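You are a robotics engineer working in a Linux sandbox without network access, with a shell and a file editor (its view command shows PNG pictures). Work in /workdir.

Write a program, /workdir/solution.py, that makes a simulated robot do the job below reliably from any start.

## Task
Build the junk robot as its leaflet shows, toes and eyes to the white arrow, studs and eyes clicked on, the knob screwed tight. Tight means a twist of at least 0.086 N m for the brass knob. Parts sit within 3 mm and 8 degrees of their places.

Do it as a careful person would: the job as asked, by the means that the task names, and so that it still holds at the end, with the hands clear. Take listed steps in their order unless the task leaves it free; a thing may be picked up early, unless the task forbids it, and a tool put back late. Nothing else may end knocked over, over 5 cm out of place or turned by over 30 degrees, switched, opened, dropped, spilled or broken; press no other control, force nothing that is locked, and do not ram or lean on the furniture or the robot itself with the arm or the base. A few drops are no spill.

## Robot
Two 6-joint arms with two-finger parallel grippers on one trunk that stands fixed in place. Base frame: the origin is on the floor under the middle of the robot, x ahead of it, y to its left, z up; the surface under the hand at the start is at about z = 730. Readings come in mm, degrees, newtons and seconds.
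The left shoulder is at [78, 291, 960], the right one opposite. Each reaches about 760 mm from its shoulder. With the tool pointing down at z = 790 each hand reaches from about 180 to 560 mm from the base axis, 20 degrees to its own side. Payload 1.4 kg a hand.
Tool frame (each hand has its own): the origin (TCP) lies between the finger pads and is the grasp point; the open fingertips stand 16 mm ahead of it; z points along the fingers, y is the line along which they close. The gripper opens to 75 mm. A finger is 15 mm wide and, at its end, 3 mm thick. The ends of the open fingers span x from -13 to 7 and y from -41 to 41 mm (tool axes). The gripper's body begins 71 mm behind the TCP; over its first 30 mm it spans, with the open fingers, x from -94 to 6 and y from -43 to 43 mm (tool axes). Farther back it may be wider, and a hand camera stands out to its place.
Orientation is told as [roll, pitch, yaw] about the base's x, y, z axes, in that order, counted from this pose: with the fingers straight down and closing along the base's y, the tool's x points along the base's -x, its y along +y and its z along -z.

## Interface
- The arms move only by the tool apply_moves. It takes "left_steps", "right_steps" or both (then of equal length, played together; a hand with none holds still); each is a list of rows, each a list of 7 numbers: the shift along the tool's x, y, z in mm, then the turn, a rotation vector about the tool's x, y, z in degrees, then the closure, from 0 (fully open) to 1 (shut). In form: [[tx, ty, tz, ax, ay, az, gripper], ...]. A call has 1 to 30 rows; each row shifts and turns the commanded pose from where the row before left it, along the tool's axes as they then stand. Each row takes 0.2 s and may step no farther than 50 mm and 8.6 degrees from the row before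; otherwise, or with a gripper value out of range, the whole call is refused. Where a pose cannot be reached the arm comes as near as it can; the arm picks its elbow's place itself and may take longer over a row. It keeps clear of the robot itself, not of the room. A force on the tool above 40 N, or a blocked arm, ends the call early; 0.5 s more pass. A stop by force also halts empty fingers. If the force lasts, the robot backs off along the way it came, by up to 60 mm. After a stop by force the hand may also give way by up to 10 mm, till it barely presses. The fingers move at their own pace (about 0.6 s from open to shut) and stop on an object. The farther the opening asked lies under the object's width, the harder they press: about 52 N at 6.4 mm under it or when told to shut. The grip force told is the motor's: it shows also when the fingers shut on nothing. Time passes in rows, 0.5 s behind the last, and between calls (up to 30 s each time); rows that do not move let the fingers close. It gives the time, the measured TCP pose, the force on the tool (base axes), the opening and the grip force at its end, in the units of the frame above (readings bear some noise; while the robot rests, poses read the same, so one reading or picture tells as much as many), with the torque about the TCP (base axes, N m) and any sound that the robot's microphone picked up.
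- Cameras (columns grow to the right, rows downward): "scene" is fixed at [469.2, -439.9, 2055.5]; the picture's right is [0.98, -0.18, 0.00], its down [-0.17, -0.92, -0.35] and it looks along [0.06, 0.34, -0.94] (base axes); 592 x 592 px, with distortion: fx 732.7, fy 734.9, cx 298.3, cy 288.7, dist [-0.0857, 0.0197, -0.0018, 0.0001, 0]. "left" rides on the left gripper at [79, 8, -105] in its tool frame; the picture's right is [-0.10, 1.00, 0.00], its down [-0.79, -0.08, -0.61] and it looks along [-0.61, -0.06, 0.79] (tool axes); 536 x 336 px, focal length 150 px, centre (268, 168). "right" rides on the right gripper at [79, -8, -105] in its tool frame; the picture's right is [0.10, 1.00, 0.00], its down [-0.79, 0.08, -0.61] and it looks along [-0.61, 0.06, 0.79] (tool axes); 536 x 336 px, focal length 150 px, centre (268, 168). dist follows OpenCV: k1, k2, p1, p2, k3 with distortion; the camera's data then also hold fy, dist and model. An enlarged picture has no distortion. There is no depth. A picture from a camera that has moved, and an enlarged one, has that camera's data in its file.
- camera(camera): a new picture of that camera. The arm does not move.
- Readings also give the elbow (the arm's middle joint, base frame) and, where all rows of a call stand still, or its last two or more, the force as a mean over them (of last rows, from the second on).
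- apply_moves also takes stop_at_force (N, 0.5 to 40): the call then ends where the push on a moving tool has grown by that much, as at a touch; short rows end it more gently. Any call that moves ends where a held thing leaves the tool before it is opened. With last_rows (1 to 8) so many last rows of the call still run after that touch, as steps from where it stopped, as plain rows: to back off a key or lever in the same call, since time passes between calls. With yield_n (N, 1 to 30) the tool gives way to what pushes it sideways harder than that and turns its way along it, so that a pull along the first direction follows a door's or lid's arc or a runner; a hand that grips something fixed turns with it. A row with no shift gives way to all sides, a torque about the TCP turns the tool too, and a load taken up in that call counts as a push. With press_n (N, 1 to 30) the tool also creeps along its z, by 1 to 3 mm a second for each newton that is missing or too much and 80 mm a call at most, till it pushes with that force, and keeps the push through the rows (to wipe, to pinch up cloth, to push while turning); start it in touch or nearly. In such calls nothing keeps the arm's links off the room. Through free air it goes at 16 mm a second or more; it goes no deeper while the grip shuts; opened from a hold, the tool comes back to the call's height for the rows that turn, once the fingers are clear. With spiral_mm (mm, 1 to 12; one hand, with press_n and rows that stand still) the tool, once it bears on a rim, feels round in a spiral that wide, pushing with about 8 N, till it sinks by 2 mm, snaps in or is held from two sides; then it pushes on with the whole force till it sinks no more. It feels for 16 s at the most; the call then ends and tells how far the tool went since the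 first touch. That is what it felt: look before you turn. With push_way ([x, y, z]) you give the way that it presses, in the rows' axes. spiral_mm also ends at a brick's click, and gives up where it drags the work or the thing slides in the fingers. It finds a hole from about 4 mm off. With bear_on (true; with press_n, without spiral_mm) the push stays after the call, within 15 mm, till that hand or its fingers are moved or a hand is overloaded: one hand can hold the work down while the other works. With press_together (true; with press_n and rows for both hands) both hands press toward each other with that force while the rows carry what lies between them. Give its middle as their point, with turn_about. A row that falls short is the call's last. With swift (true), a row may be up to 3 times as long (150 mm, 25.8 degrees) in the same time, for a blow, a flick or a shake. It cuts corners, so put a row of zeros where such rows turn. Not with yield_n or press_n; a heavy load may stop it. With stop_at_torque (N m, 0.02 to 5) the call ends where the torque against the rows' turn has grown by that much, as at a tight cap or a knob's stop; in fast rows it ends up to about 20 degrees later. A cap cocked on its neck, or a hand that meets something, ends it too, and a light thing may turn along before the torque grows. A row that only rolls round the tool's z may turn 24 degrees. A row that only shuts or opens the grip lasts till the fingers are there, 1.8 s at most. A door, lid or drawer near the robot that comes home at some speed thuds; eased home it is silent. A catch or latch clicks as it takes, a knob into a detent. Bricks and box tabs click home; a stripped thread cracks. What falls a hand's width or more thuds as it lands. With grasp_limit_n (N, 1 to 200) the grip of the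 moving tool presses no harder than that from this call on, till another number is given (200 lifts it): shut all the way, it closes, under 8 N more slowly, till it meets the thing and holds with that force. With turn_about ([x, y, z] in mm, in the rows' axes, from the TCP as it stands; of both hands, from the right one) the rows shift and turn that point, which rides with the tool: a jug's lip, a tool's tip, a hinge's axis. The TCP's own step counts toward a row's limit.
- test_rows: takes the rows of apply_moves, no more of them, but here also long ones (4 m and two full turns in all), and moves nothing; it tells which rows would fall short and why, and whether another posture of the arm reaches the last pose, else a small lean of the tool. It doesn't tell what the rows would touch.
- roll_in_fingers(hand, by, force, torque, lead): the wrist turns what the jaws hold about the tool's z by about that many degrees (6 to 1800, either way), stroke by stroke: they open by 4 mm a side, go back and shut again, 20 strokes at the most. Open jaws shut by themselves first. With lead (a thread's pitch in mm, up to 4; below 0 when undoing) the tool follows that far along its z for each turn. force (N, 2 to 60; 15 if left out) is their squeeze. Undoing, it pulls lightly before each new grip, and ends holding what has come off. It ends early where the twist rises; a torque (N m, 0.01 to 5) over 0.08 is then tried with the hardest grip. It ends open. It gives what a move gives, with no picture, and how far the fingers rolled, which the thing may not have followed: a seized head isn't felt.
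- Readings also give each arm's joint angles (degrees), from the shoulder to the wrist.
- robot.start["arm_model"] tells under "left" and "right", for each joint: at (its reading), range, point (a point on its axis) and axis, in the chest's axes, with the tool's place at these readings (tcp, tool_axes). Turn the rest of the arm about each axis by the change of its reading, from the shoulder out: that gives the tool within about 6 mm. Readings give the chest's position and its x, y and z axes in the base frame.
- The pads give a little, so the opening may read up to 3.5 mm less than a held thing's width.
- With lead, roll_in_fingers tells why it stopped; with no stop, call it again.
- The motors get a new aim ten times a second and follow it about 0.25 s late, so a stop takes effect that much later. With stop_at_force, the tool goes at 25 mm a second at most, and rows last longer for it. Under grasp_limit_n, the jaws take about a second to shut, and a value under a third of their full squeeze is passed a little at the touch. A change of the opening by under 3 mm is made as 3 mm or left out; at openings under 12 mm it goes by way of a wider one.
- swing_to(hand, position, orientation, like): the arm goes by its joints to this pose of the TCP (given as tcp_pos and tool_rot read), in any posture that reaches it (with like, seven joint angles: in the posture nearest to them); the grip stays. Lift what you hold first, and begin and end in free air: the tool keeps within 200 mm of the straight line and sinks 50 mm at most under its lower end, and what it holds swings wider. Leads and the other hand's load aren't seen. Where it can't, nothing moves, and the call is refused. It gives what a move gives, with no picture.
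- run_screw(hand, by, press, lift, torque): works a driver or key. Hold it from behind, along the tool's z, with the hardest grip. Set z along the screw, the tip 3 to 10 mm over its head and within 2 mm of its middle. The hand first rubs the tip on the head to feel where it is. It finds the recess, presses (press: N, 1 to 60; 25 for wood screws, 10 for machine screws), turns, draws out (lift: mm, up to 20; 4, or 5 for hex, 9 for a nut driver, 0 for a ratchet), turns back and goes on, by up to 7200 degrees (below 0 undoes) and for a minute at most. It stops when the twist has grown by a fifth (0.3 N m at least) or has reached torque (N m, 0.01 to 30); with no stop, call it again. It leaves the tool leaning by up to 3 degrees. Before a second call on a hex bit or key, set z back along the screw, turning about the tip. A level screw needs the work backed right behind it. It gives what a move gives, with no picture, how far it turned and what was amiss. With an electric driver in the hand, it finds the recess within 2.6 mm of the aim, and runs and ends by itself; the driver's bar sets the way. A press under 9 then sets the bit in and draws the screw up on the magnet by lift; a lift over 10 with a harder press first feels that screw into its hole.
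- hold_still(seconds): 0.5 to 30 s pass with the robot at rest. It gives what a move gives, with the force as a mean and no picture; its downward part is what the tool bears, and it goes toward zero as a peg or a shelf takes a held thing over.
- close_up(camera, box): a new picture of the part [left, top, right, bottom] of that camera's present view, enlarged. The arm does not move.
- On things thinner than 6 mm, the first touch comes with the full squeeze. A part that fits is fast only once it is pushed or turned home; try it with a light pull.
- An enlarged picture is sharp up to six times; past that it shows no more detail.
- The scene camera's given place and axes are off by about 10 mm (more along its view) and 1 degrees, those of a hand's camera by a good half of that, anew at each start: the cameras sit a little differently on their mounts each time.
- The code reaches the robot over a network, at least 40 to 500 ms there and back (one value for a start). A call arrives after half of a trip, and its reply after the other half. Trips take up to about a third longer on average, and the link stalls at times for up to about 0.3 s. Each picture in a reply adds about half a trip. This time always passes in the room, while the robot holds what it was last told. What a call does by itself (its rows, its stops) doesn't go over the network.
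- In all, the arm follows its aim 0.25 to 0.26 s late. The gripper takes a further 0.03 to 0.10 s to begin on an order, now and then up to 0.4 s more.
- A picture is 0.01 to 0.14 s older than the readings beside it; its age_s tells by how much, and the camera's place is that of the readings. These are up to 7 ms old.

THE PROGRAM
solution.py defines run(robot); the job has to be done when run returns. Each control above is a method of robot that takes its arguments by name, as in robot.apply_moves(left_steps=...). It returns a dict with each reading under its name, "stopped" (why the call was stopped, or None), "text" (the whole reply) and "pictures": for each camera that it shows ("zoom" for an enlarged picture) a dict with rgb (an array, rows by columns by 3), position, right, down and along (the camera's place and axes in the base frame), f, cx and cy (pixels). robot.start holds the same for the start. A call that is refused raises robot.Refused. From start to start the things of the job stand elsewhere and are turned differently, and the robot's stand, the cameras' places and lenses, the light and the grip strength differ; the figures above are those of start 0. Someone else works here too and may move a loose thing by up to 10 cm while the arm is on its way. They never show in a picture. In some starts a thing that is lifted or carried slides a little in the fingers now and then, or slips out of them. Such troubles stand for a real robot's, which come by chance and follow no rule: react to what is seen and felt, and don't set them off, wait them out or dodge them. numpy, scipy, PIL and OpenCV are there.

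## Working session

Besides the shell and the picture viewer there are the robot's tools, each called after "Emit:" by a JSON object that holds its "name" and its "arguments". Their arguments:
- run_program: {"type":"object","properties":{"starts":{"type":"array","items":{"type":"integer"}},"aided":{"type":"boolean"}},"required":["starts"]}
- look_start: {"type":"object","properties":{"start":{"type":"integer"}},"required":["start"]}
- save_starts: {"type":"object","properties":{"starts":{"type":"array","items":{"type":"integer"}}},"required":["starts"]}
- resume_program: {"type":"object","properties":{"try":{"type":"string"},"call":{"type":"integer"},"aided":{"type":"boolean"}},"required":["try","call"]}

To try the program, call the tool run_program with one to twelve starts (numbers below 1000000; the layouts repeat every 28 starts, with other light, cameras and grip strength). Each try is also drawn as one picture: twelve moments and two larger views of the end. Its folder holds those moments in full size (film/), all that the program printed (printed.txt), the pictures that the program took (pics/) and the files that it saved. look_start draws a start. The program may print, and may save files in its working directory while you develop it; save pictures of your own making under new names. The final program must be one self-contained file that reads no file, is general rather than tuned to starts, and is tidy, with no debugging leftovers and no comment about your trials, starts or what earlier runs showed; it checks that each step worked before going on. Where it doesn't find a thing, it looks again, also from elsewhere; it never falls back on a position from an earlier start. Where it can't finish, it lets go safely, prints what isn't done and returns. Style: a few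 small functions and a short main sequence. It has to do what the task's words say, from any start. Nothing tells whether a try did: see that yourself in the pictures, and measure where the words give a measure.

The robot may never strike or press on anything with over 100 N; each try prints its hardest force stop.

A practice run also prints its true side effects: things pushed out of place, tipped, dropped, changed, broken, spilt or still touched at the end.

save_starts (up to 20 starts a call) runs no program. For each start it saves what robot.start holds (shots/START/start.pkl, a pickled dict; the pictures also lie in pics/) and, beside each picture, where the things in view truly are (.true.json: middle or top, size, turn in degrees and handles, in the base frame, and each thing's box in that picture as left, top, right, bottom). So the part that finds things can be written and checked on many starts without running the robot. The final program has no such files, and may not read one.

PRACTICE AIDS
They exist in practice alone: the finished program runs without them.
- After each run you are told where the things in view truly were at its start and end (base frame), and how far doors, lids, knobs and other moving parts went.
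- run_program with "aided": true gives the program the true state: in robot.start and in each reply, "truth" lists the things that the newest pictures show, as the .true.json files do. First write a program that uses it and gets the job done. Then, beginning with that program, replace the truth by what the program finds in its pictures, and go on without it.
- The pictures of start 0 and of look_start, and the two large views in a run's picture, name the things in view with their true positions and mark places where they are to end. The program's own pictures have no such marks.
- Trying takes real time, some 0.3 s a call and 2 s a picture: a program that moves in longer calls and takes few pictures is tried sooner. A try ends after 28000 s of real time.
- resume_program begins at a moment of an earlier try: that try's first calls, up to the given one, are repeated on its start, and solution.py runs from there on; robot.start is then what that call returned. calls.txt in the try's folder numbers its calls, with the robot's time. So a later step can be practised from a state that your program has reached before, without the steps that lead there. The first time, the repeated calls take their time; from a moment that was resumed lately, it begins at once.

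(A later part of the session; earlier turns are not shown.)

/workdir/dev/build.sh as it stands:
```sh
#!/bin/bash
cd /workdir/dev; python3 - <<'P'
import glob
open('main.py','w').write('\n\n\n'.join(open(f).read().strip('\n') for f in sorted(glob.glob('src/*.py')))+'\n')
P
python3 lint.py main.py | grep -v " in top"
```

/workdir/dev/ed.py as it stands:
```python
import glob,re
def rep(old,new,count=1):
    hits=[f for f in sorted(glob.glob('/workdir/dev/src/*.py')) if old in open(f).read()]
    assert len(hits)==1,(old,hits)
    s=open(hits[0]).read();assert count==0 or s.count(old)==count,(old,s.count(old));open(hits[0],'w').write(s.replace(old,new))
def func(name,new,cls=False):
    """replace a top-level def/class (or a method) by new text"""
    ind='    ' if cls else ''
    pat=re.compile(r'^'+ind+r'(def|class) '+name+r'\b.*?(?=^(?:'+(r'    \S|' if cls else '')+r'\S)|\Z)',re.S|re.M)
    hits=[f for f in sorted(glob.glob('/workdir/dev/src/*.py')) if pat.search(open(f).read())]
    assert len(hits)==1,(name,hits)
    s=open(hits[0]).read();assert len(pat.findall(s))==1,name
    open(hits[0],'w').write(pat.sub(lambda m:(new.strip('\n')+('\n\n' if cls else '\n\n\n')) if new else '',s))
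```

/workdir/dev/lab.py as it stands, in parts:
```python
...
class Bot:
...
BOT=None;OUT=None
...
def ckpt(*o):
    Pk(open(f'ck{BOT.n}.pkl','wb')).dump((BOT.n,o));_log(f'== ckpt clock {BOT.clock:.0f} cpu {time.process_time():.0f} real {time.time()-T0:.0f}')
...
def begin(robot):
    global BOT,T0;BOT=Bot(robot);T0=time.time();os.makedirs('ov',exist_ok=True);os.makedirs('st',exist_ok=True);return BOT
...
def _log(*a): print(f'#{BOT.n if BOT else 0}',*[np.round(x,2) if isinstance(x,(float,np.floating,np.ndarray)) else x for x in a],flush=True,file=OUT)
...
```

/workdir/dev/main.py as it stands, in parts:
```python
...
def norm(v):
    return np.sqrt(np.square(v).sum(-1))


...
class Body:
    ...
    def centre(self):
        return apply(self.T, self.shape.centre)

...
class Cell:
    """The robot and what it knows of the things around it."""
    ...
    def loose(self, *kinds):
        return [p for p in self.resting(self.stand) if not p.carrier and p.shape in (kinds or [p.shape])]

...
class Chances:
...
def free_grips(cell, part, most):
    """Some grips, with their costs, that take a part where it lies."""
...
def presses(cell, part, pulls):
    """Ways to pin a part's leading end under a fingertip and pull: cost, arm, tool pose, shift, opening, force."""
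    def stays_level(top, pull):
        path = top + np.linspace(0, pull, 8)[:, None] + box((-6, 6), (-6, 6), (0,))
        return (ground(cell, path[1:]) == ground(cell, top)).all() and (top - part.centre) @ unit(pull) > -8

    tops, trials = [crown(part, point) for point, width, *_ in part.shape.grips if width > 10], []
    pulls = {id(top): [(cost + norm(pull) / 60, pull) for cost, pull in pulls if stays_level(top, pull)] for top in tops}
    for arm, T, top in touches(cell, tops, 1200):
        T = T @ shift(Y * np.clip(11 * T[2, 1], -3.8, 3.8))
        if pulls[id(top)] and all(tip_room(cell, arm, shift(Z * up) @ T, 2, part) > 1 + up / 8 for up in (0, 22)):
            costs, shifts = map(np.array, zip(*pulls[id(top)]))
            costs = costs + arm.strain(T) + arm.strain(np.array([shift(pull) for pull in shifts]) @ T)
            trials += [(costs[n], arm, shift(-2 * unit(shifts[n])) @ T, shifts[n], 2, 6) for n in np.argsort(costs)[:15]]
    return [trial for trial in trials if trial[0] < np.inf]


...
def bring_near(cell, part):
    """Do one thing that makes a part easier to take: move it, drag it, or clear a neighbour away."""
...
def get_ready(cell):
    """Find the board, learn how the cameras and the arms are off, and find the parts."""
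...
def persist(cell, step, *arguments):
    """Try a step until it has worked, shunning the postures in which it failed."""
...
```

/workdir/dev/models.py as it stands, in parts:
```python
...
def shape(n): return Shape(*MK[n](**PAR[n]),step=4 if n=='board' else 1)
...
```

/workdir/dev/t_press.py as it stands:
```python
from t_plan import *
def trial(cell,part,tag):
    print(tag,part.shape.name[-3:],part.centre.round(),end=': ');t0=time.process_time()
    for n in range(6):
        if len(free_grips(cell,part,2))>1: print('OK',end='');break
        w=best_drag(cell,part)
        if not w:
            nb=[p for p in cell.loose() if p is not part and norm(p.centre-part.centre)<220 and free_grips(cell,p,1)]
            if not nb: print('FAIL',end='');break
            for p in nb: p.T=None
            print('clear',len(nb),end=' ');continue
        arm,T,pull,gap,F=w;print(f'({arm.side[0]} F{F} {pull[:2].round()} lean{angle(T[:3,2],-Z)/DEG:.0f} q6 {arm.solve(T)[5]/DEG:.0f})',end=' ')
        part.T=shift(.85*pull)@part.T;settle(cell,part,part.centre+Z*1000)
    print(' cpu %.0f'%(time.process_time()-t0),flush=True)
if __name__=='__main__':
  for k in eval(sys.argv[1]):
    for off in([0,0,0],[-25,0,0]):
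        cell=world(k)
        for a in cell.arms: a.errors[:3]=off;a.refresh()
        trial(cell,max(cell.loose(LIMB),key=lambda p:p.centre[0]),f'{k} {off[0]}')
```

```bash
cd /workdir/dev; cat > e_.py <<'E'
from ed import *
rep('[(cost + norm(pull) / 60, pull) for cost, pull in pulls if stays_level(top, pull)]','[(cost, pull) for cost, pull in pulls if norm(pull) < 65 and stays_level(top, pull)]')
E
python3 e_.py; bash build.sh; cat t_plan.py | head -40; cat t_last.py; time python3 t_press.py "[0,8,12,54]"
```

```text
from lab import *
class Fake:
    def __init__(s,k): s.start=pickle.load(open(f'../shots/{k}/start.pkl','rb'))
LOG=[];main.log=lambda *a:LOG.append(a)
def world(k):
  cell=Cell(Fake(k));find_board(cell);v=View(cell.scene.data,cell.scene);v.pixels=cell.scene.pixels;find_easel(cell,v)
  for t in json.load(open(glob.glob(f'../shots/{k}/**/*scene*.true.json',recursive=True)[0]))['things']:
    p=next(p for p in cell.parts if p.T is None and p.shape.name==t['name'].replace(' cotton',''));R=rot(Z*t['yaw']*DEG);c=np.array(t['centre'])
    if p.shape is not HEAD:
        l=apply(inv(cell.board.T),c);n=(abs(l[:2])-[250,165]).argmax();R=rot(np.cross(Z,cell.board.T[:3,n]*np.sign(l[n]))*t['tilt']*DEG)@R
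    p.T=pose(R,c-R@p.shape.centre);settle(cell,p,c+Z*1000)
  for p in cell.parts:
    while p.T is None:
        T=cell.board.T@shift(RANDOM.uniform([-235,-150,0],[235,150,0]))
        if clearance([Body(p.shape,T)],cell.resting())>14 and T[0,3]>195: p.T=T
  for p in cell.parts: p.sure=True
  return cell

def plan(cell,first=0):
  st=cell.stand;t0=time.process_time()
  def turn(cell,w):
    while abs(w)>.05:
        g,t=turning_grip(cell,st,w);st.T=st.T@pose(rot(Z*t));w-=t;print(f'<{g.arm.side[0]}{t/DEG:.0f}>',end='')
  def drag(cell,part,arm,T,pull):
    part.T=shift(.85*pull)@part.T;settle(cell,part,part.centre+Z*1000);print(f'({part.shape.name[-3:]} {arm.side[0]}{norm(pull):.0f})',end='')
  def lift(cell,g,part):
    g.arm.p=part;print(f'[{"" if part.shape is s.kind else part.shape.name[-3:]+" "}{g.arm.side[0]}{angle(g.local[:3,2],-Z)/DEG*np.sign(-g.local[2,0]):.0f}{"" if g.width==part.shape.grips[0][1] else "w%d"%g.width}]',end='')
  def lay_down(cell,arm,T):
    p=arm.p;up=T[2,:3];k=p.shape;p.regrips+=1
    ups=[rot(Z*(heading(up)-heading(r[2]))*k.plain)@r[2] for r in k.rests+[DOWN]*k.ends_alike+[rot(-Y*np.pi/2)]*(k is LIMB)];u=max(ups,key=lambda u:u@up)
    p.T=T@about(k.centre,unit(np.cross(up,u))*-angle(up,u));settle(cell,p,p.centre+Z*1000)
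    if k.tilt(T)>.01: print('>%.0f>%.0f'%(k.tilt(T)/DEG,k.tilt(p.T)/DEG),end='')
  main.turn_stand,main.drag,main.lift,main.lay_down=turn,drag,lift,lay_down
  for s in cell.seats[first:]:
    print(s.kind.name.split()[-1],end='')
    try:
      prepare(cell,s);part=fetch(cell,s).arm.p
      if LOG[-1][1]>1.5: print('%.1f'%LOG[-1][1],end='')
    except Trouble as e: print('FAIL',e,end='');part=cell.loose(s.kind)[0];Pk(open(f'/workdir/tmp/fail.pkl','wb')).dump((0,(cell,s)))
    part.T=s.at();part.attach(s.host);print(end=' ',flush=True)
"""rebuild the survey whose tiles start at or after call n"""
from lab import *
def name(run,n): 
    p=f'../runs/{run}/st/{n}.pkl';return Un(open(p,'rb')).load()[1] if os.path.exists(p) else None
def last(run,n):
    while name(run,n)!='scene': n+=1
    ns=[n]
    while name(run,ns[-1]+1)=='scene': ns.append(ns[-1]+1)
    cell,views=state(run,*ns);cell.scene.zoom=lambda *a:views.pop(0);return cell,survey(cell),ns
if __name__=='__main__':
    cell,v,ns=last(sys.argv[1],int(sys.argv[2]));print(ns,v.size);Image.fromarray(draw(v,cell.resting()+[cell.board,cell.easel],cell.screens())).save('/tmp/a.png')
0 0 arm [739. -52. 748.]: (r F6 [-55. -31.] lean66 q6 -59) (r F6 [ -8. -19.] lean54 q6 6) (r F0 [-73. -65.] lean50 q6 -11) OK cpu 11
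0 -25 arm [739. -52. 748.]: (r F6 [-22.  -9.] lean66 q6 73) clear 4 (r F6 [-43.  32.] lean61 q6 -51) (r F6 [-53. -29.] lean63 q6 -43) (r F6 [-41. -41.] lean52 q6 8) OK cpu 15
8 0 arm [722.   8. 744.]: (r F6 [-41.  26.] lean60 q6 -57) OK cpu 3
8 -25 arm [722.   8. 744.]: (r F6 [-62.   6.] lean62 q6 -62) (l F6 [-65.   6.] lean53 q6 41) (r F6 [-57.  29.] lean51 q6 -3) (r F0 [-45. -37.] lean50 q6 -14) OK cpu 19
12 0 arm [723.   7. 748.]: clear 5 (r F6 [-34. -53.] lean66 q6 -44) OK cpu 4
12 -25 arm [723.   7. 748.]: clear 5 (r F6 [-38. -49.] lean68 q6 -45) (r F6 [-38. -47.] lean54 q6 -36) OK cpu 4
54 0 arm [711.   9. 748.]: (r F6 [-46. -24.] lean57 q6 -27) (r F6 [-63.  -8.] lean53 q6 2) OK cpu 9
54 -25 arm [711.   9. 748.]: (r F6 [-38.  32.] lean63 q6 -53) (r F6 [-21.   2.] lean61 q6 -38) clear 7 (r F6 [-63.  -1.] lean56 q6 -31) OK cpu 11
real	1m32.274s
user	1m31.739s
sys	0m0.051s
```

```bash
cd /workdir/dev; cat src/8_find.py
```

```text
# ---------------------------------------------------------------- finding things

def ground(cell, points):
    """Height of the table, the board or the stand's foot under each point."""
    on_stand = cell.stand.T is not None and norm((points - cell.stand.T[:3, 3])[..., :2]) < 56
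    return cell.board.T[2, 3] - 12 * (beyond_board(cell, points) > 0) + 16 * on_stand


def beyond_board(cell, points):
    """How far points are outside the board's outline."""
    return (abs(apply(inv(cell.board.T), points)[..., :2]) - BOARD.pieces[0].half[:2]).max(-1)


def ray(view, pixels):
    u = (pixels - view.middle) / view.f
    return np.concatenate([u, np.ones_like(u[..., :1])], -1) @ view.camera.T[:3, :3].T


def settle(cell, body, eye):
    """Slide a body along the line of sight until it lies on what is under it."""
    sight = (body.centre - eye) / (body.centre - eye)[2]
    for _ in range(3):
        points = apply(body.T, np.vstack([body.shape.cloud, body.shape.corners]))
        body.T = shift(sight * (ground(cell, points) - points[:, 2]).max()) @ body.T


def paint(view, bodies, canvas, values=None, corner=0, scale=1):
    """Draw the bodies' pieces on a canvas from far to near."""
    pieces = [(apply(b.T, p.corners), p.colour) for b in bodies for p in b.shape.pieces]
    depths = [apply(inv(view.camera.T), corners)[:, 2].min() for corners, _ in pieces]
    for n in np.argsort(depths)[::-1]:
        if depths[n] > 5:
            hull = cv2.convexHull(np.rint((view.pixels(pieces[n][0]) - corner) * scale * 8).astype(np.int32))
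            cv2.fillConvexPoly(canvas, hull, values[pieces[n][1]] if values else 1, shift=3)
    return canvas


def ways_to_lie(cell, kind, place):
    """Orientations that a part may have at a place: resting on a face, or leaning over the board's edge."""
    out = abs(apply(inv(cell.board.T), place)[:2]) - BOARD.pieces[0].half[:2]
    outward = cell.board.T[:3, out.argmax()] * np.sign(apply(inv(cell.board.T), place)[out.argmax()])
    leans = [a for a in (11, 28, 45, 60) if abs(out.max()) < kind.radius * (1 + (kind is LIMB)) and a * kind.radius < 1150]
    for lean, rest in [(0, r) for r in kind.rests] + [(a, r) for a in leans for r in kind.rests if abs(r[2, 2]) > 0.99 or a < 15]:
        count = 1 if kind.plain and abs(rest[2, 2]) > 0.99 else int(np.clip(kind.radius * 1.3, 18, 60))
        yield lean, [rot(np.cross(Z, outward) * lean * DEG) @ rot(Z * 2 * np.pi * n / count) @ rest for n in range(count)]


def best_guesses(cell, view, maps, kind, frame):
    """For each way to lie, the pose in which a kind of part covers the colours in a frame of the picture best."""
    eye, sight = view.camera.T[:3, 3], ray(view, frame[:2] + frame[2:] / 2)
    place = eye + sight * (cell.board.T[2, 3] + min(kind.centre[2], 30) - eye[2]) / sight[2]
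    density = view.f / apply(inv(view.camera.T), place)[2]
    scale = min(1, (10 + 0.45 * kind.radius) / kind.radius / density)
    half = int(1.2 * kind.radius * density * scale) + 4
    reach = half + int(0.4 * half + (frame[2:].max() / 3 + 35 * density * (kind.radius > 40)) * scale)
    corner = view.pixels(place) - reach / scale
    names = sorted({p.colour for p in kind.pieces} - set(VAGUE))
    crops = [cv2.warpAffine(maps[n], np.c_[2 * np.eye(2), -corner] * scale, (2 * reach, 2 * reach)) for n in names]
    values, guesses = {n: k + 1 for k, n in enumerate(names + VAGUE)}, []
    for lean, turns in ways_to_lie(cell, kind, place):
        trials = []
        for R in turns:
            body = Body(kind, pose(R, place - R @ kind.centre))
            stamp = paint(view, [body], np.zeros((2 * half, 2 * half), np.uint8), values,
                          view.pixels(place) - half / scale, scale)
            masks = [np.float32(stamp == values[n]) for n in names]
            masks = [m / np.sqrt(m.sum() + 9) / sum(np.sqrt(k.sum()) for k in masks) for m in masks]
            rim = np.float32((cv2.dilate(stamp, np.ones((5, 5))) > 0) & (stamp == 0))
            masks[names.index(kind.pieces[0].colour)] -= 0.8 * rim / rim.sum()
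            match = sum(cv2.matchTemplate(c, np.float32(m), cv2.TM_CCORR) for c, m in zip(crops, masks))
            _, score, _, at = cv2.minMaxLoc(match)
            body.T = shift(eye + ray(view, corner + np.add(at, half) / scale) * view.f / density - place) @ body.T
            trials.append((score, lean, body))
        trials.sort(key=lambda t: -t[0])
        opposite = [t for t in trials if np.trace(t[2].T[:3, :3].T @ trials[0][2].T[:3, :3]) < 0]
        guesses += trials[:1] + opposite[:1]
    top = max(g[0] for g in guesses)
    return sorted([g for g in guesses if g[0] > max(0.3, top - 0.15)], key=lambda g: g[1] / 500 - g[0])[:16]


def colour_maps(cell, view, kinds, screens):
    """For each colour of these kinds, where the picture (at half size) shows it, apart from known things."""
    sight = ray(view, np.dstack(np.meshgrid(*[np.arange(0, n, 8) for n in view.size])))
    eye = view.camera.T[:3, 3]
    below = apply(inv(cell.board.T), eye + sight * (cell.board.T[2, 3] - eye[2]) / np.minimum(sight[..., 2:], -0.01))
    grounds = [cell.board] + [cell.stand] * bool(cell.tin.carrier)
    whites = [cell.easel, Body(STAND.marks, cell.stand.T)] if cell.seats[0].part and TIN not in kinds else []
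    known = paint(view, [b for b in screens if b not in grounds] + whites, np.zeros(view.size[::-1], np.uint8))
    free = cv2.dilate(known, np.ones((3, 3)))[::2, ::2] == 0
    table = (abs(below[..., :2]) < [420, 350 if whites or TIN in kinds else 230]).all(-1)
    free &= table.repeat(4, 0).repeat(4, 1)[:free.shape[0], :free.shape[1]]
    tint = tints(view.smooth[::2, ::2] * view.camera.gain)
    return {name: np.float32(likeness(tint, COLOURS[name]) * free) for name in {p.colour for k in kinds for p in k.pieces}}


def credit(views, body, screens, edge_score):
    """How believable a fitted pose is; most parts lie as they are meant to."""
    up = abs(body.T[2, 2]) if body.shape.ends_alike else body.T[2, 2]
    return edge_score * np.sqrt(colour_match(views, body, screens)) - 0.03 * (up < 0.999) - 0.03 * (up < 0.75)


def marks_shown(views, body, screens):
    """How clearly the pictures show a body's marks where its pose has them, set off from the face that bears them."""
    marks, evidence = Body(body.shape.marks, body.T), 0
    for view in views:
        colours, piece = surface(view, marks, [body] + screens)
        red, blue, light = tint = np.array(tints(colours))
        face = np.median(view.colours(view.pixels(apply(body.T, [[[x, -18, 15] for x in range(-20, 21, 4)]]))), 1)
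        if body.shape is STAND:
            evidence += 2 * (light + 0.1).clip(-0.4, 0.4).sum()
        elif body.shape is TIN:  # its peg mirrors the teal
            evidence += (likeness((-0.35 * blue, blue, light + 0.2), COLOURS["brass"]) - 0.35).sum()
        else:
            evidence += (likeness(tint, marks.shape.colours[piece].T) * (norm((tint - tints(face)).T) > 0.2) - 0.35).sum()
    return evidence


def pupil_shown(views, body, screens):
    """How clearly the pictures show an eye's pupil, which is wider than its hole, on the side where its pose has it."""
    evidence = 0
    for view in views:
        facing = unit(view.camera.T[:3, 3] - body.centre) @ body.T[:3, 2]
        rings = apply(body.T, [lathe((radius, 10.4 * (facing > 0)), sides=12) for radius in (3.9, 6.8)])
        inner, outer = tints(view.colours(view.pixels(rings)))[2]
        evidence += 5 * facing * (outer - inner - 0.4).clip(-0.4, 0.4) @ visible(view.camera.T[:3, 3], rings[0], screens)
    return evidence


def heel_shown(views, body, screens):
    """How clearly the pictures show the step of a shoe's heel on its top, or none on its sole. From behind it hardly shows."""
    evidence = 0
    for view in views:
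        eye = view.camera.T[:3, 3]
        _, behind, facing = unit(eye - body.T[:3, 3]) @ body.T[:3, :3]
        lines = apply(body.T, [[rot(Z * a * DEG) @ [0, -r, 11.8 * (facing > 0)] for r in np.arange(7, 17, 0.3)] for a in range(-20, 21, 5)])
        if abs(facing) > 0.3 and visible(eye, lines[::4, ::11].reshape(-1, 3), screens).all():
            light = tints(view.colours(view.pixels(lines)))[2]
            step = np.median(abs(2 * light[:, 4:-4] - light[:, :-8] - light[:, 8:]).max(1))
            evidence += np.sign(facing) * np.clip(50 * step - 10, -10 * (behind < 0), 10)
    return evidence


def turn_right_way(views, body, screens):
    """Give a body half a turn if its marks clearly show on another side. Returns whether they do."""
    kind, screens = body.shape, [b for b in screens if b is not body]
    tests = {TIN: (marks_shown, Z), HEAD: (marks_shown, Z, X, Y), EYEBALL: (pupil_shown, X), SHOE: (heel_shown, Y)}
    if kind not in tests:
        return False
    shown, *axes = tests[kind]
    poses = [body.T] + [kind.flipped(body.T, axis) for axis in axes]
    scores = [shown(views, Body(kind, T), screens) + 5 * (T is poses[0]) for T in poses]
    log("  marks", np.array(scores))
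    body.T = poses[np.argmax(scores)]
    return np.argmax(scores) > 0


def try_all_turns(view, body, screens):
    """Settle on its rods and its arrow how the stand is turned."""
    def attempt(turn):
        body.T = body.T @ pose(rot(Z * turn * DEG))
        return fit([view], [body], {body: flat(1.5, 6)}, screens, (14, 5, 3))[0] + marks_shown([view], body, screens) / 200

    keep_best([body], attempt, range(0, 360, 12))


def proposals(cell, view, kinds, screens):
    """Scored poses for parts of these kinds in one picture."""
    maps, found = colour_maps(cell, view, kinds, screens), []
    for kind in kinds:
        mask = sum(maps[piece.colour] for piece in kind.pieces[:1 + (kind is REEL)]) > 0.5
        mask = cv2.morphologyEx(np.uint8(mask), cv2.MORPH_OPEN, np.ones((2, 2)))
        for blob in cv2.connectedComponentsWithStats(cv2.dilate(mask, np.ones((2, 2))))[2][1:] * [2, 2, 2, 2, 4]:
            depth = (cell.board.T[2, 3] - view.camera.T[2, 3]) / ray(view, blob[:2] + blob[2:4] / 2)[2]
            if not 0.6 * kind.pieces[0].radius < np.sqrt(blob[4]) * depth / view.f < 3 * kind.radius:
                continue
            for n, (_, lean, body) in enumerate(best_guesses(cell, view, maps, kind, blob[:4])):
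                if n > 5 and max(score for score, _ in found[-n:]) > 0.45:
                    break
                tilt = 0.12 if lean or 0.1 < abs(body.T[2, 2]) < 0.99 else 1e-4
                for reaches in ((int(3 * view.f / depth) + 4, 4), (3, 3)):
                    settle(cell, body, view.camera.T[:3, 3])
                    score = fit([view], [body], {body: [1.5, 1.5, 0.01, tilt, tilt, 0.1]}, screens, reaches)[0]
                found.append((credit([view], body, screens, score), body))
    return found


def overlap(a, b):
    return any(p.distance(apply(inv(b.T) @ a.T, [q.centre for q in a.shape.pieces])).min() < 1
               for p in b.shape.pieces) or clearance([a], [b]) < -3


def recognise(cell, view):
    """Give a pose to each part that has none and that shows in a picture."""
    for large in (True, False):
        kinds = [k for k in dict.fromkeys(p.shape for p in cell.parts if p.T is None) if (k.radius > 30) == large]
        for score, body in sorted(proposals(cell, view, kinds, cell.screens()) if kinds else [], key=lambda f: -f[0]):
            lost = [p for p in cell.parts if p.T is None and p.shape is body.shape]
            taken = cell.resting() + [p for p in cell.phantoms if p.shape is body.shape]
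            if lost and score > 0.3 and not any(overlap(body, p) for p in taken):
                if body.shape is STAND:
                    try_all_turns(view, body, cell.screens())
                turn_right_way([view], body, cell.screens())
                as_laid_out = body.T[2, 2] > 0.9999 and not on_edge(cell, body) and not cell.arms[0].sightings
                lost[0].T, lost[0].sure = body.T, score > 0.5 and as_laid_out
                log("found", body.shape.name, score, body.centre, np.arccos(body.T[2, 2].clip(-1, 1)) / DEG, lost[0].sure)


def on_edge(cell, body):
    return np.ptp(ground(cell, apply(body.T, body.shape.corners))) > 0


def notice_changes(cell, view):
    """Forget the poses of those loose parts that a picture does not show where they were."""
    notice_turning(cell, view)
    for part in cell.loose():
        size = part.shape.radius * view.f / norm(part.centre - view.camera.T[:3, 3])
        if size < 8 or not view.inside(view.pixels(part.centre), size):
            continue
        body, screens = Body(part.shape, part.T), [b for b in cell.screens() if b is not part]
        if (len(surface(view, body, screens)[1]) > 0.5 * len(surface(view, body, [])[1]) + 5
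                and colour_match([view], body, screens) < 0.2
                and fit([view], [body], {body: spread(1, 1)}, screens, (5, 3))[0] < 0.3):
            log("gone", part.shape.name, part.centre)
            part.T, cell.changed = None, True


def notice_turning(cell, view):
    """Correct the poses of the stand and of the head on it where a picture clearly shows them otherwise."""
    def attempt(turn):
        if turn is None:
            return 1.2 * fit([view], bodies, {part: flat(0.5 * bool(play) + 0.01, 0.3)}, cell.screens(), (4, 3)).sum() + 0.15
        part.T = part.T @ pose(rot(Z * turn * DEG))
        return fit([view], bodies, {part: flat(play + 0.01, 10)}, cell.screens(), (25, 8, 4, 3)).sum() - abs(turn) / 500

    for part, play, turns in ((cell.stand, 3, [None, 0]), (cell.head, 0, [None, 0, -25, 25, -50, 50])):
        bodies, start = [p for p in cell.built() if p.rides(part)], part.T
        if bodies and cell.tin.rides(cell.stand):
            keep_best([part], attempt, turns, 0.75 * len(bodies))
            log("turned", part.shape.name, twist(start, part.T) / spread(1, 1)) if norm(twist(start, part.T) / spread(1, 1)) > 2 else 0


def survey(cell):
    """One sharp picture of the board and its surroundings, joined from enlarged ones."""
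    camera = cell.scene
    spots = camera.pixels(apply(cell.board.T, [[x, y, z] for x in range(-380, 400, 20) for y in range(-220, 240, 20)
                                               for z in (0, 100 * (abs(x) < 260 and abs(y) < 170))]))
    spots = spots[((spots > 0) & (spots < camera.size)).all(1)]
    side = max(camera.data["f"] * 250 / norm(cell.board.centre - camera.T[:3, 3]), camera.size[0] / 6.2)
    tiles = [camera.zoom(spots.min(0) + (n + 0.5) * side, side * 0.53) for n in np.unique((spots - spots.min(0)) // side, axis=0)]
    f = min(t.f for t in tiles)
    middle = np.max([t.middle * f / t.f for t in tiles], 0)
    size = (middle + np.max([(t.size - t.middle) * f / t.f for t in tiles], 0)).astype(int)
    rgb = np.zeros((*size[::-1], 3), np.uint8)
    for t in tiles:
        warp = np.c_[np.eye(2) * f / t.f, middle - t.middle * f / t.f]
        cv2.warpAffine(t.rgb, warp, size, rgb, cv2.INTER_LINEAR, cv2.BORDER_TRANSPARENT)
    return View({"rgb": rgb, "f": f, "cx": middle[0] + 0.5, "cy": middle[1] + 0.5}, camera)


def greenness(colours):
    red, blue, _ = tints(colours)
    return -(red + blue) / 2


def find_board(cell):
    """The board's pose, roughly: where, within the arms' reach, a grey rectangle of its size lies on the green table."""
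    view, step = View(cell.scene.data, cell.scene), 6
    places = np.dstack(np.meshgrid(np.arange(50, 900, step), np.arange(-450, 550, step), BOARD_LEVEL))
    colours = view.colours(cell.scene.pixels(places))
    green, lit = greenness(colours), (tints(colours)[2] > -0.7) & view.inside(cell.scene.pixels(places))
    grey = np.float32(np.sign(np.percentile(green[lit], 90) - 0.065 - green) * lit)
    reach, trials = np.min([norm((places - arm.shoulder)[..., :2]) for arm in cell.arms], 0) < 620, []
    for turn in np.arange(-90, 90, 2) * DEG:
        offsets = np.dstack(np.meshgrid(*[np.arange(-60, 61) * step] * 2)) @ rot(Z * turn)[:2, :2]
        outside = (abs(offsets) - BOARD.pieces[0].half[:2]).max(2)
        _, score, _, at = cv2.minMaxLoc(cv2.filter2D(grey, -1, -np.sign(outside) * (abs(outside) < 40)) * reach)
        trials.append((score, pose(rot(Z * turn), places[at[1], at[0]])))
    T = max(trials, key=lambda t: t[0])[1]
    log("board", [round(s) for s, P in sorted(trials, key=lambda t: -t[0]) if P is T or norm(P[:3, 3] - T[:3, 3]) > 40][:2])
    T = T if T[:3, 1] @ T[:3, 3] > 0 else T @ pose(rot(Z * np.pi))
    cell.board, cell.easel = Body(BOARD, T), Body(EASEL, T @ shift([30, 185, -12]))
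    cell.fixed += [cell.board, cell.easel, Body(TABLE, T), Body(WALL, T)]


def find_easel(cell, view):
    """Where the leaflet stands: along its foot the table's green ends."""
    def step(T):
        green = greenness(view.colours(view.pixels(apply(T, strips))))
        return np.minimum(green[:2].mean(0) - green[2:].mean(0), 0.1).sum()

    strips = np.dstack(np.meshgrid(np.arange(-210, 211, 10), [-7, -3, 3, 7], 0))
    cell.easel.T = max((cell.board.T @ pose(rot(Z * turn * DEG), (x, y, -12)) for turn in range(-16, 17)
                        for x in range(-100, 160, 15) for y in range(195, 300, 3)), key=step)


def balance(cell, view):
    """Set a camera's gain so that the board looks middle grey."""
    view.camera.gain *= 128 / np.median(surface(view, cell.board, cell.screens())[0], 0)


def align_scene(cell):
    """Correct the scene camera's pose on the board's edges, then find the parts."""
    whole, free = cell.scene.view(cell.board.centre, 360), {cell.scene: [7, 7, 15, .012, .012, .015]}
    keep_best([cell.scene], lambda _: fit([whole], [cell.board], free, cell.screens(), (40, 12, 4, 3))[0], range(4))
    view = survey(cell)
    log("board", fit([view], [cell.board], {cell.scene: [5, 5, 8, .004, .004, .002]}, cell.screens(), (6, 4, 3)))
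    balance(cell, view)
    find_easel(cell, whole)
    recognise(cell, view)
```

```bash
cd /workdir/dev; cat > exp3.py <<'E'
from lab import *
import lab
def run(robot):
    lab.OUT=open('log.txt','w');Bot.cap=14*60
    def say(*a): lab._log('!!',*a);print('!!',*a)
    main.print=say
    cell=Cell(begin(robot))
    try:
      get_ready(cell);ckpt(cell,cell.seats)
      for n in range(7):
        if cell.changed: persist(cell,look_round,[LIMB,EYEBALL])
        bad=[p for p in cell.loose() if p.shape in(LIMB,EYEBALL) and p.sure and len(free_grips(cell,p,2))<2]
        print(lab.BOT.n,[(p.shape.name,p.centre.round()) for p in bad],[p.shape.name for p in cell.parts if p.T is None])
        if not bad: break
        p=max(bad,key=lambda p:p.centre[0])
        try: bring_near(cell,p)
        except Trouble as e: print('T',e);cell.changed=True
        ckpt(cell,cell.seats)
    except Stop: print('cap')
    except Exception: traceback.print_exc(file=sys.stdout)
E
cat > ../solution.py <<'E'
import sys; sys.path.insert(0,'/workdir/dev')
import exp3
def run(robot): exp3.run(robot)
E
```

```text
(no output)
```

Emit:
{"name": "run_program", "arguments": {"starts": [176,12,150]}}

```text
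start 176: the program ran to its end; ended at 646 s after 301 calls; force stops 0; side effects: none; picture: runs/039_start176/film.png
truly, at the start (base frame, mm): iron stand middle [456.0, 103.0, 791.0], turned -45.0 degrees; copper shoe middle [596.0, -12.0, 748.0], turned -66.0 degrees; red cotton reel middle [484.0, -17.0, 758.0], turned -71.0 degrees; china bead middle [233.0, 29.0, 741.0], turned -29.0 degrees; copper shoe middle [488.0, -184.0, 748.0], turned 78.0 degrees; red cotton reel middle [363.0, 138.0, 758.0], turned -157.0 degrees; china bead middle [512.0, -54.0, 749.0], turned 154.0 degrees; tea tin middle [382.0, 280.0, 824.0], turned -45.0 degrees; spring arm middle [591.0, -103.0, 748.0], turned 108.0 degrees; spring arm middle [722.0, 8.0, 744.0], turned -124.0 degrees; red cog middle [302.0, 80.0, 748.0], turned 153.0 degrees; collar cog middle [352.0, 212.0, 748.0], turned -76.0 degrees; spice tin middle [589.0, 77.0, 760.0], turned -45.0 degrees; bell dome middle [299.0, 245.0, 753.0], turned -45.0 degrees; blue bead middle [491.0, 199.0, 749.0], turned -60.0 degrees; shoulder stud middle [383.0, 22.0, 748.0], turned 57.0 degrees
truly, at the end (base frame, mm): iron stand middle [456.0, 103.0, 791.0], turned -45.0 degrees; copper shoe middle [596.0, -12.0, 748.0], turned -66.0 degrees; red cotton reel middle [484.0, -17.0, 758.0], turned -70.0 degrees; china bead middle [233.0, 29.0, 741.0], turned -29.0 degrees; copper shoe middle [488.0, -184.0, 748.0], turned 78.0 degrees; red cotton reel middle [363.0, 138.0, 758.0], turned -157.0 degrees; china bead middle [512.0, -54.0, 749.0], turned 154.0 degrees; tea tin middle [382.0, 280.0, 824.0], turned -45.0 degrees; spring arm middle [591.0, -103.0, 748.0], turned 108.0 degrees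; spring arm middle [386.0, -32.0, 748.0], turned -74.0 degrees; red cog middle [302.0, 80.0, 748.0], turned 154.0 degrees; collar cog middle [352.0, 212.0, 748.0], turned -76.0 degrees; spice tin middle [589.0, 77.0, 760.0], turned -45.0 degrees; bell dome middle [299.0, 245.0, 753.0], turned -45.0 degrees; blue bead middle [491.0, 199.0, 749.0], turned -60.0 degrees; shoulder stud middle [383.0, 22.0, 748.0], turned 57.0 degrees
183 [('spring arm', array([702.,   1., 745.]))] []
T the right arm falls short
211 [('spring arm', array([702.,   1., 744.]))] []
240 [('spring arm', array([667.,   9., 748.]))] []
276 [('spring arm', array([660.,  26., 748.]))] []
301 [] []

start 12: the program ran to its end; ended at 714 s after 357 calls; force stops 0; side effects: none; picture: runs/039_start12/film.png
truly, at the start (base frame, mm): iron stand middle [473.0, 153.0, 791.0], turned 56.0 degrees; copper shoe middle [352.0, -75.0, 748.0], turned -143.0 degrees; red cotton reel middle [422.0, 49.0, 758.0], turned -31.0 degrees; china bead middle [366.0, 98.0, 749.0], turned -169.0 degrees; copper shoe middle [320.0, 15.0, 748.0], turned -79.0 degrees; red cotton reel middle [586.0, -6.0, 758.0], turned 39.0 degrees; china bead middle [488.0, -91.0, 749.0], turned 148.0 degrees; tea tin middle [350.0, 340.0, 824.0], turned 118.0 degrees; spring arm middle [645.0, -51.0, 746.0], turned 92.0 degrees; spring arm middle [723.0, 7.0, 736.0], turned 142.0 degrees; red cog middle [549.0, 33.0, 748.0], turned 121.0 degrees; collar cog middle [280.0, 82.0, 748.0], turned -72.0 degrees; spice tin middle [589.0, 77.0, 760.0], turned -45.0 degrees; bell dome middle [299.0, 245.0, 753.0], turned -45.0 degrees; blue bead middle [240.0, 43.0, 749.0], turned -83.0 degrees; shoulder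 stud middle [252.0, 185.0, 748.0], turned -145.0 degrees
truly, at the end (base frame, mm): iron stand middle [473.0, 153.0, 791.0], turned 56.0 degrees; copper shoe middle [352.0, -75.0, 748.0], turned -143.0 degrees; red cotton reel middle [422.0, 49.0, 758.0], turned -31.0 degrees; china bead middle [366.0, 98.0, 749.0], turned -169.0 degrees; copper shoe middle [320.0, 15.0, 748.0], turned -79.0 degrees; red cotton reel middle [586.0, -6.0, 758.0], turned 39.0 degrees; china bead middle [488.0, -91.0, 749.0], turned 148.0 degrees; tea tin middle [350.0, 340.0, 824.0], turned 118.0 degrees; spring arm middle [440.0, -46.0, 748.0], turned 103.0 degrees; spring arm middle [714.0, -1.0, 736.0], turned 140.0 degrees; red cog middle [549.0, 33.0, 748.0], turned 121.0 degrees; collar cog middle [280.0, 82.0, 748.0], turned -72.0 degrees; spice tin middle [589.0, 77.0, 760.0], turned -45.0 degrees; bell dome middle [299.0, 245.0, 753.0], turned -45.0 degrees; blue bead middle [240.0, 43.0, 749.0], turned -83.0 degrees; shoulder stud middle [252.0, 185.0, 748.0], turned -145.0 degrees
143 [('spring arm', array([745.,  35., 736.])), ('eye', array([705.,  60., 747.]))] []
182 [('spring arm', array([736.,  28., 738.])), ('eye', array([705.,  60., 747.]))] []
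201 [('spring arm', array([736.,  28., 738.])), ('eye', array([705.,  60., 747.]))] []
232 [('spring arm', array([736.,  29., 736.])), ('eye', array([705.,  60., 747.]))] []
263 [('spring arm', array([737.,  28., 736.])), ('eye', array([705.,  60., 747.]))] []
292 [('spring arm', array([735.,  28., 736.])), ('eye', array([705.,  60., 747.]))] []
324 [('spring arm', array([735.,  29., 738.])), ('eye', array([705.,  60., 747.]))] []

start 150: the program ran to its end; ended at 852 s after 405 calls; force stops 0; side effects: none; picture: runs/039_start150/film.png
truly, at the start (base frame, mm): iron stand middle [456.0, 103.0, 791.0], turned -45.0 degrees; copper shoe middle [373.0, 44.0, 748.0], turned 22.0 degrees; red cotton reel middle [309.0, 138.0, 758.0], turned 15.0 degrees; china bead middle [527.0, 176.0, 749.0], turned 5.0 degrees; copper shoe middle [240.0, 23.0, 745.0], turned 125.0 degrees; red cotton reel middle [516.0, 33.0, 758.0], turned -35.0 degrees; china bead middle [591.0, -110.0, 749.0], turned -29.0 degrees; tea tin middle [382.0, 280.0, 824.0], turned -45.0 degrees; spring arm middle [633.0, 27.0, 748.0], turned -45.0 degrees; spring arm middle [667.0, -45.0, 744.0], turned 22.0 degrees; red cog middle [341.0, -58.0, 748.0], turned 152.0 degrees; collar cog middle [474.0, 238.0, 748.0], turned -48.0 degrees; spice tin middle [589.0, 77.0, 760.0], turned -45.0 degrees; bell dome middle [299.0, 245.0, 753.0], turned -45.0 degrees; blue bead middle [423.0, -52.0, 749.0], turned -84.0 degrees; shoulder stud middle [238.0, 86.0, 748.0], turned -53.0 degrees
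truly, at the end (base frame, mm): iron stand middle [456.0, 103.0, 791.0], turned -45.0 degrees; copper shoe middle [373.0, 44.0, 748.0], turned 22.0 degrees; red cotton reel middle [309.0, 138.0, 758.0], turned 15.0 degrees; china bead middle [527.0, 176.0, 749.0], turned 5.0 degrees; copper shoe middle [240.0, 23.0, 745.0], turned 125.0 degrees; red cotton reel middle [516.0, 33.0, 758.0], turned -35.0 degrees; china bead middle [585.0, -111.0, 749.0], turned -44.0 degrees; tea tin middle [382.0, 280.0, 824.0], turned -45.0 degrees; spring arm middle [633.0, 27.0, 748.0], turned -45.0 degrees; spring arm middle [583.0, -182.0, 736.0], turned 17.0 degrees; red cog middle [341.0, -58.0, 748.0], turned 153.0 degrees; collar cog middle [474.0, 238.0, 748.0], turned -48.0 degrees; spice tin middle [589.0, 77.0, 760.0], turned -45.0 degrees; bell dome middle [299.0, 245.0, 753.0], turned -45.0 degrees; blue bead middle [423.0, -52.0, 749.0], turned -84.0 degrees; shoulder stud middle [238.0, 86.0, 748.0], turned -53.0 degrees
137 [('spring arm', array([661., -43., 746.])), ('eye', array([719.,   5., 740.]))] []
174 [('spring arm', array([ 631., -134.,  736.])), ('eye', array([713.,  -1., 741.]))] []
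203 [('spring arm', array([ 631., -134.,  736.])), ('eye', array([712., -23., 735.]))] []
281 [('spring arm', array([ 631., -134.,  736.]))] ['eye']
317 [('spring arm', array([ 584., -166.,  736.])), ('eye', array([662., -51., 735.]))] []
345 [('spring arm', array([ 584., -166.,  736.])), ('eye', array([637., -78., 735.]))] []
374 [('spring arm', array([ 584., -166.,  736.]))] []
```

```bash
cd /workdir/runs; grep -E "drag|take|laid|examined|!!" 039_start12/log.txt | cut -c1-200; echo; grep -E "drag|take|laid|examined|!!" 039_start150/log.txt | cut -c1-200;  echo; grep -E "drag|take|laid|examined|!!" 039_start176/log.txt | cut -c1-200; ls 039_start12/ov | tr '\n' ' '
```

```text
#102 examined copper shoe 0.58 [375.25 -53.6  747.71] [ 0.66  0.08 -0.44]
#108 examined copper shoe 0.6 [341.2   36.09 747.93] [-0.52 -0.22 -0.22]
#114 examined tea tin 0.63 [365.13 363.34 821.75] [ 0.22  0.19 -2.45]
#120 examined spring arm 0.69 [623.71   5.74 750.45] [-44.16  29.62   3.83]
#125 examined spring arm 0.56 [745.    35.06 736.82] [-0.86 -0.58 -0.15]
#131 examined eye 0.65 [415.06  43.25 747.49] [0.33 0.03 0.04]
#137 examined blue bead 0.68 [260.23  63.33 749.7 ] [ 0.07 -0.34 -0.21]
#143 examined brass knob 0.38 [ 555.94 -104.72  751.83] [-0.69  0.82 -1.22]
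#143 drag spring arm right [717.37   4.67 756.29] [-36.33 -47.67   0.  ] 6 [ 25.24  74.41 -33.9  -11.76   4.67 -38.52]
#176 examined spring arm 0.68 [653.19 -50.66 745.94] [-0.55 -0.27  1.72]
#182 examined spring arm 0.57 [735.65  28.43 737.88] [  3.02   1.95 -10.1 ]
#182 take spring arm right lean 30.0 [653.19 -50.66 745.94]
#198   laid [ 0.35  1.21 -0.05 -0.04  0.04  0.14] [ 0.7 -0.3 -0.1]
#201 drag spring arm right [707.62  -0.36 758.53] [-30.58 -48.4    0.  ] 6 [ 26.06  72.19 -32.19  -8.32   0.52 -37.67]
#232 examined spring arm 0.65 [736.49  29.18 737.04] [  3.99   2.54 -10.96]
#232 drag spring arm right [707.34   0.13 755.9 ] [-25.17 -47.05   0.  ] 6 [ 26.24  71.27 -24.65 -19.85   2.06 -46.51]
#263 examined spring arm 0.54 [736.86  27.52 737.73] [  4.27   1.08 -10.27]
#263 drag spring arm right [708.64  -1.04 756.75] [-32.1  -48.95   0.  ] 6 [ 25.99  72.19 -31.09  -9.82   2.07 -44.15]
#292 examined spring arm 0.59 [735.25  27.93 736.13] [  2.6    1.65 -11.87]
#292 drag spring arm right [706.52  -0.53 756.63] [-32.1  -47.98   0.  ] 6 [ 26.28  71.45 -28.   -13.59   1.71 -45.91]
#324 examined spring arm 0.59 [735.45  29.09 737.83] [  2.96   2.54 -10.17]
#324 drag spring arm right [707.47  -0.38 758.14] [-24.52 -41.02   0.  ] 6 [ 25.5   71.44 -29.48 -11.76   2.9  -40.41]
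#357 examined spring arm 0.6 [736.41  27.26 737.28] [  3.47   1.49 -10.72]

#102 examined copper shoe 0.66 [235.5   31.43 745.27] [ 0.1  -0.56 -1.14]
#109 examined china bead 0.58 [ 584.52 -107.59  749.61] [-0.25 -0.42  0.47]
#115 examined red cog 0.57 [334.79 -50.29 748.46] [-0.42  0.05  0.29]
#122 examined spring arm 0.74 [628.1   29.85 748.38] [-0.17  0.07 -0.15]
#127 examined spring arm 0.62 [661.11 -42.82 745.73] [-0.93 -0.3   2.38]
#131 examined eye 0.58 [719.21   5.44 740.47] [ 0.38  0.28 -0.25]
#137 examined brass knob 0.38 [462.44 -99.66 751.89] [ 0.07  1.92 -3.32]
#137 drag eye right [709.01   0.88 761.64] [-17.14 -25.26   0.  ] 6 [ 24.08  80.74 -36.51 -24.13  15.52 -56.54]
#169 examined spring arm 0.52 [ 631.16 -133.89  736.02] [ 0.02  0.03 -0.08]
#174 examined eye 0.55 [712.94  -1.2  741.23] [ 0.36 -0.66  0.53]
#174 drag eye right [702.13   6.64 757.3 ] [  2.8 -34.    0. ] 0 [ 24.87  81.01 -43.3   -9.5   14.95 -58.15]
#203 examined eye 0.41 [711.85 -23.27 736.15] [-0.89  0.08  0.7 ]
#203 drag eye right [703.77 -26.65 754.52] [-55.2  -34.08   0.  ] 6 [ 23.88  78.8  -39.67 -11.08   5.68 -42.77]
#234 examined eye 0.22 [662.36 -50.96 744.75] [ 4.57  3.13 -2.6 ]
#281 drag spring arm right [ 633.98 -160.9   756.99] [-50.15 -38.87   0.  ] 6 [13.69 58.47 -9.86 -6.32 -2.71  1.35]
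#311 examined spring arm 0.55 [ 583.65 -166.27  736.07] [-0.15 -0.12 -0.03]
#317 examined eye 0.51 [661.99 -51.21 735.92] [  4.19   2.87 -11.43]
#317 drag eye right [665.77 -44.75 752.  ] [-33.02 -33.14   0.  ] 0 [ 20.71  75.63 -44.84  12.09  11.29 -16.78]
#345 examined eye 0.48 [637.04 -78.46 736.32] [-0.1  -0.82  0.87]
#345 drag eye right [641.72 -68.74 751.55] [-22.59 -55.56   0.  ] 0 [ 21.42  73.   -43.91  22.6    6.02 -24.02]
#374 examined eye 0.44 [ 616.93 -127.6   735.63] [-0.1  -0.29  0.18]
#374 drag spring arm right [ 587.04 -193.04  758.22] [-18.61 -26.41   0.  ] 6 [10.8  52.63 -5.33  6.15  0.32 -0.78]
#405 examined spring arm 0.6 [ 575.13 -179.43  736.82] [-0.26 -0.47  0.72]

#103 examined china bead 0.55 [211.9   13.69 741.79] [0.37 0.36 0.93]
#109 examined shoulder stud 0.63 [ 392.65 -145.92  748.76] [-0.17  0.48  0.71]
#115 examined spring arm 0.65 [702.18   1.39 744.59] [-0.61  0.39  0.49]
#123 examined spring arm 0.61 [ 572.83 -112.91  748.72] [-0.39  0.18  0.62]
#130 examined collar cog 0.55 [327.7  199.53 749.21] [-0.43  0.22  1.11]
#142 examined spice tin 0.73 [568.52  68.17 759.64] [ 0.08 -0.5  -0.46]
#148 examined eye 0.51 [610.77  16.89 747.68] [ 0.05 -0.59  0.23]
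#162 examined copper shoe 0.68 [576.75 -21.03 747.78] [ 0.38  0.35 -0.37]
#176 examined copper shoe 0.67 [ 471.03 -195.    747.61] [ 0.31  0.44 -0.54]
#183 examined eye 0.6 [256.37  -8.94 747.76] [ 0.15 -0.14  0.31]
#183 drag spring arm right [671.46   8.72 769.51] [-53.21  31.03   0.  ] 6 [ 22.86  75.94 -35.85 -14.27   4.18  49.59]
#211 drag spring arm right [671.69   8.02 768.9 ] [-46.69  23.32   0.  ] 6 [ 22.75  75.83 -33.64 -17.41   4.08  54.  ]
#240 examined spring arm 0.66 [666.61   8.69 748.18] [ 0.05 -0.08 -0.46]
#240 drag spring arm left [638.67  31.15 768.12] [-3.64 25.4   0.  ] 6 [-24.78  68.17 -28.3   -3.33   3.     8.63]
#276 examined spring arm 0.68 [659.99  26.   748.66] [-0.33 -0.15  0.56]
#276 take spring arm left lean 45.0 [659.99  26.   748.1 ]
#298   laid [ 1.61 -4.59  0.54 -0.81 -0.27 -0.23] [ 0.7 -0.5 -0.5]
0098_hand.jpg 0101_hand.jpg 0102_exam.jpg 0104_hand.jpg 0107_hand.jpg 0108_exam.jpg 0110_hand.jpg 0113_hand.jpg 0114_exam.jpg 0116_hand.jpg 0119_hand.jpg 0120_exam.jpg 0121_hand.jpg 0124_hand.jpg 0125_exam.jpg 0127_hand.jpg 0130_hand.jpg 0131_exam.jpg 0133_hand.jpg 0136_hand.jpg 0137_exam.jpg 0139_hand.jpg 0142_hand.jpg 0143_exam.jpg 0147_hand.jpg 0148_see.jpg 0171_hand.jpg 0175_hand.jpg 0176_exam.jpg 0177_hand.jpg 0181_hand.jpg 0182_exam.jpg 0186_hand.jpg 0187_see.jpg 0189_see.jpg 0194_hold.jpg 0196_hand.jpg 0197_hold.jpg 0201_see.jpg 0205_hand.jpg 0206_see.jpg 0228_hand.jpg 0231_hand.jpg 0232_exam.jpg 0238_hand.jpg 0239_see.jpg 0259_hand.jpg 0262_hand.jpg 0263_exam.jpg 0266_hand.jpg 0267_see.jpg 0288_hand.jpg 0291_hand.jpg 0292_exam.jpg 0298_hand.jpg 0299_see.jpg 0319_hand.jpg 0323_hand.jpg 0324_exam.jpg 0329_hand.jpg 0330_see.jpg 0352_hand.jpg 0356_hand.jpg 0357_exam.jpg 
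```

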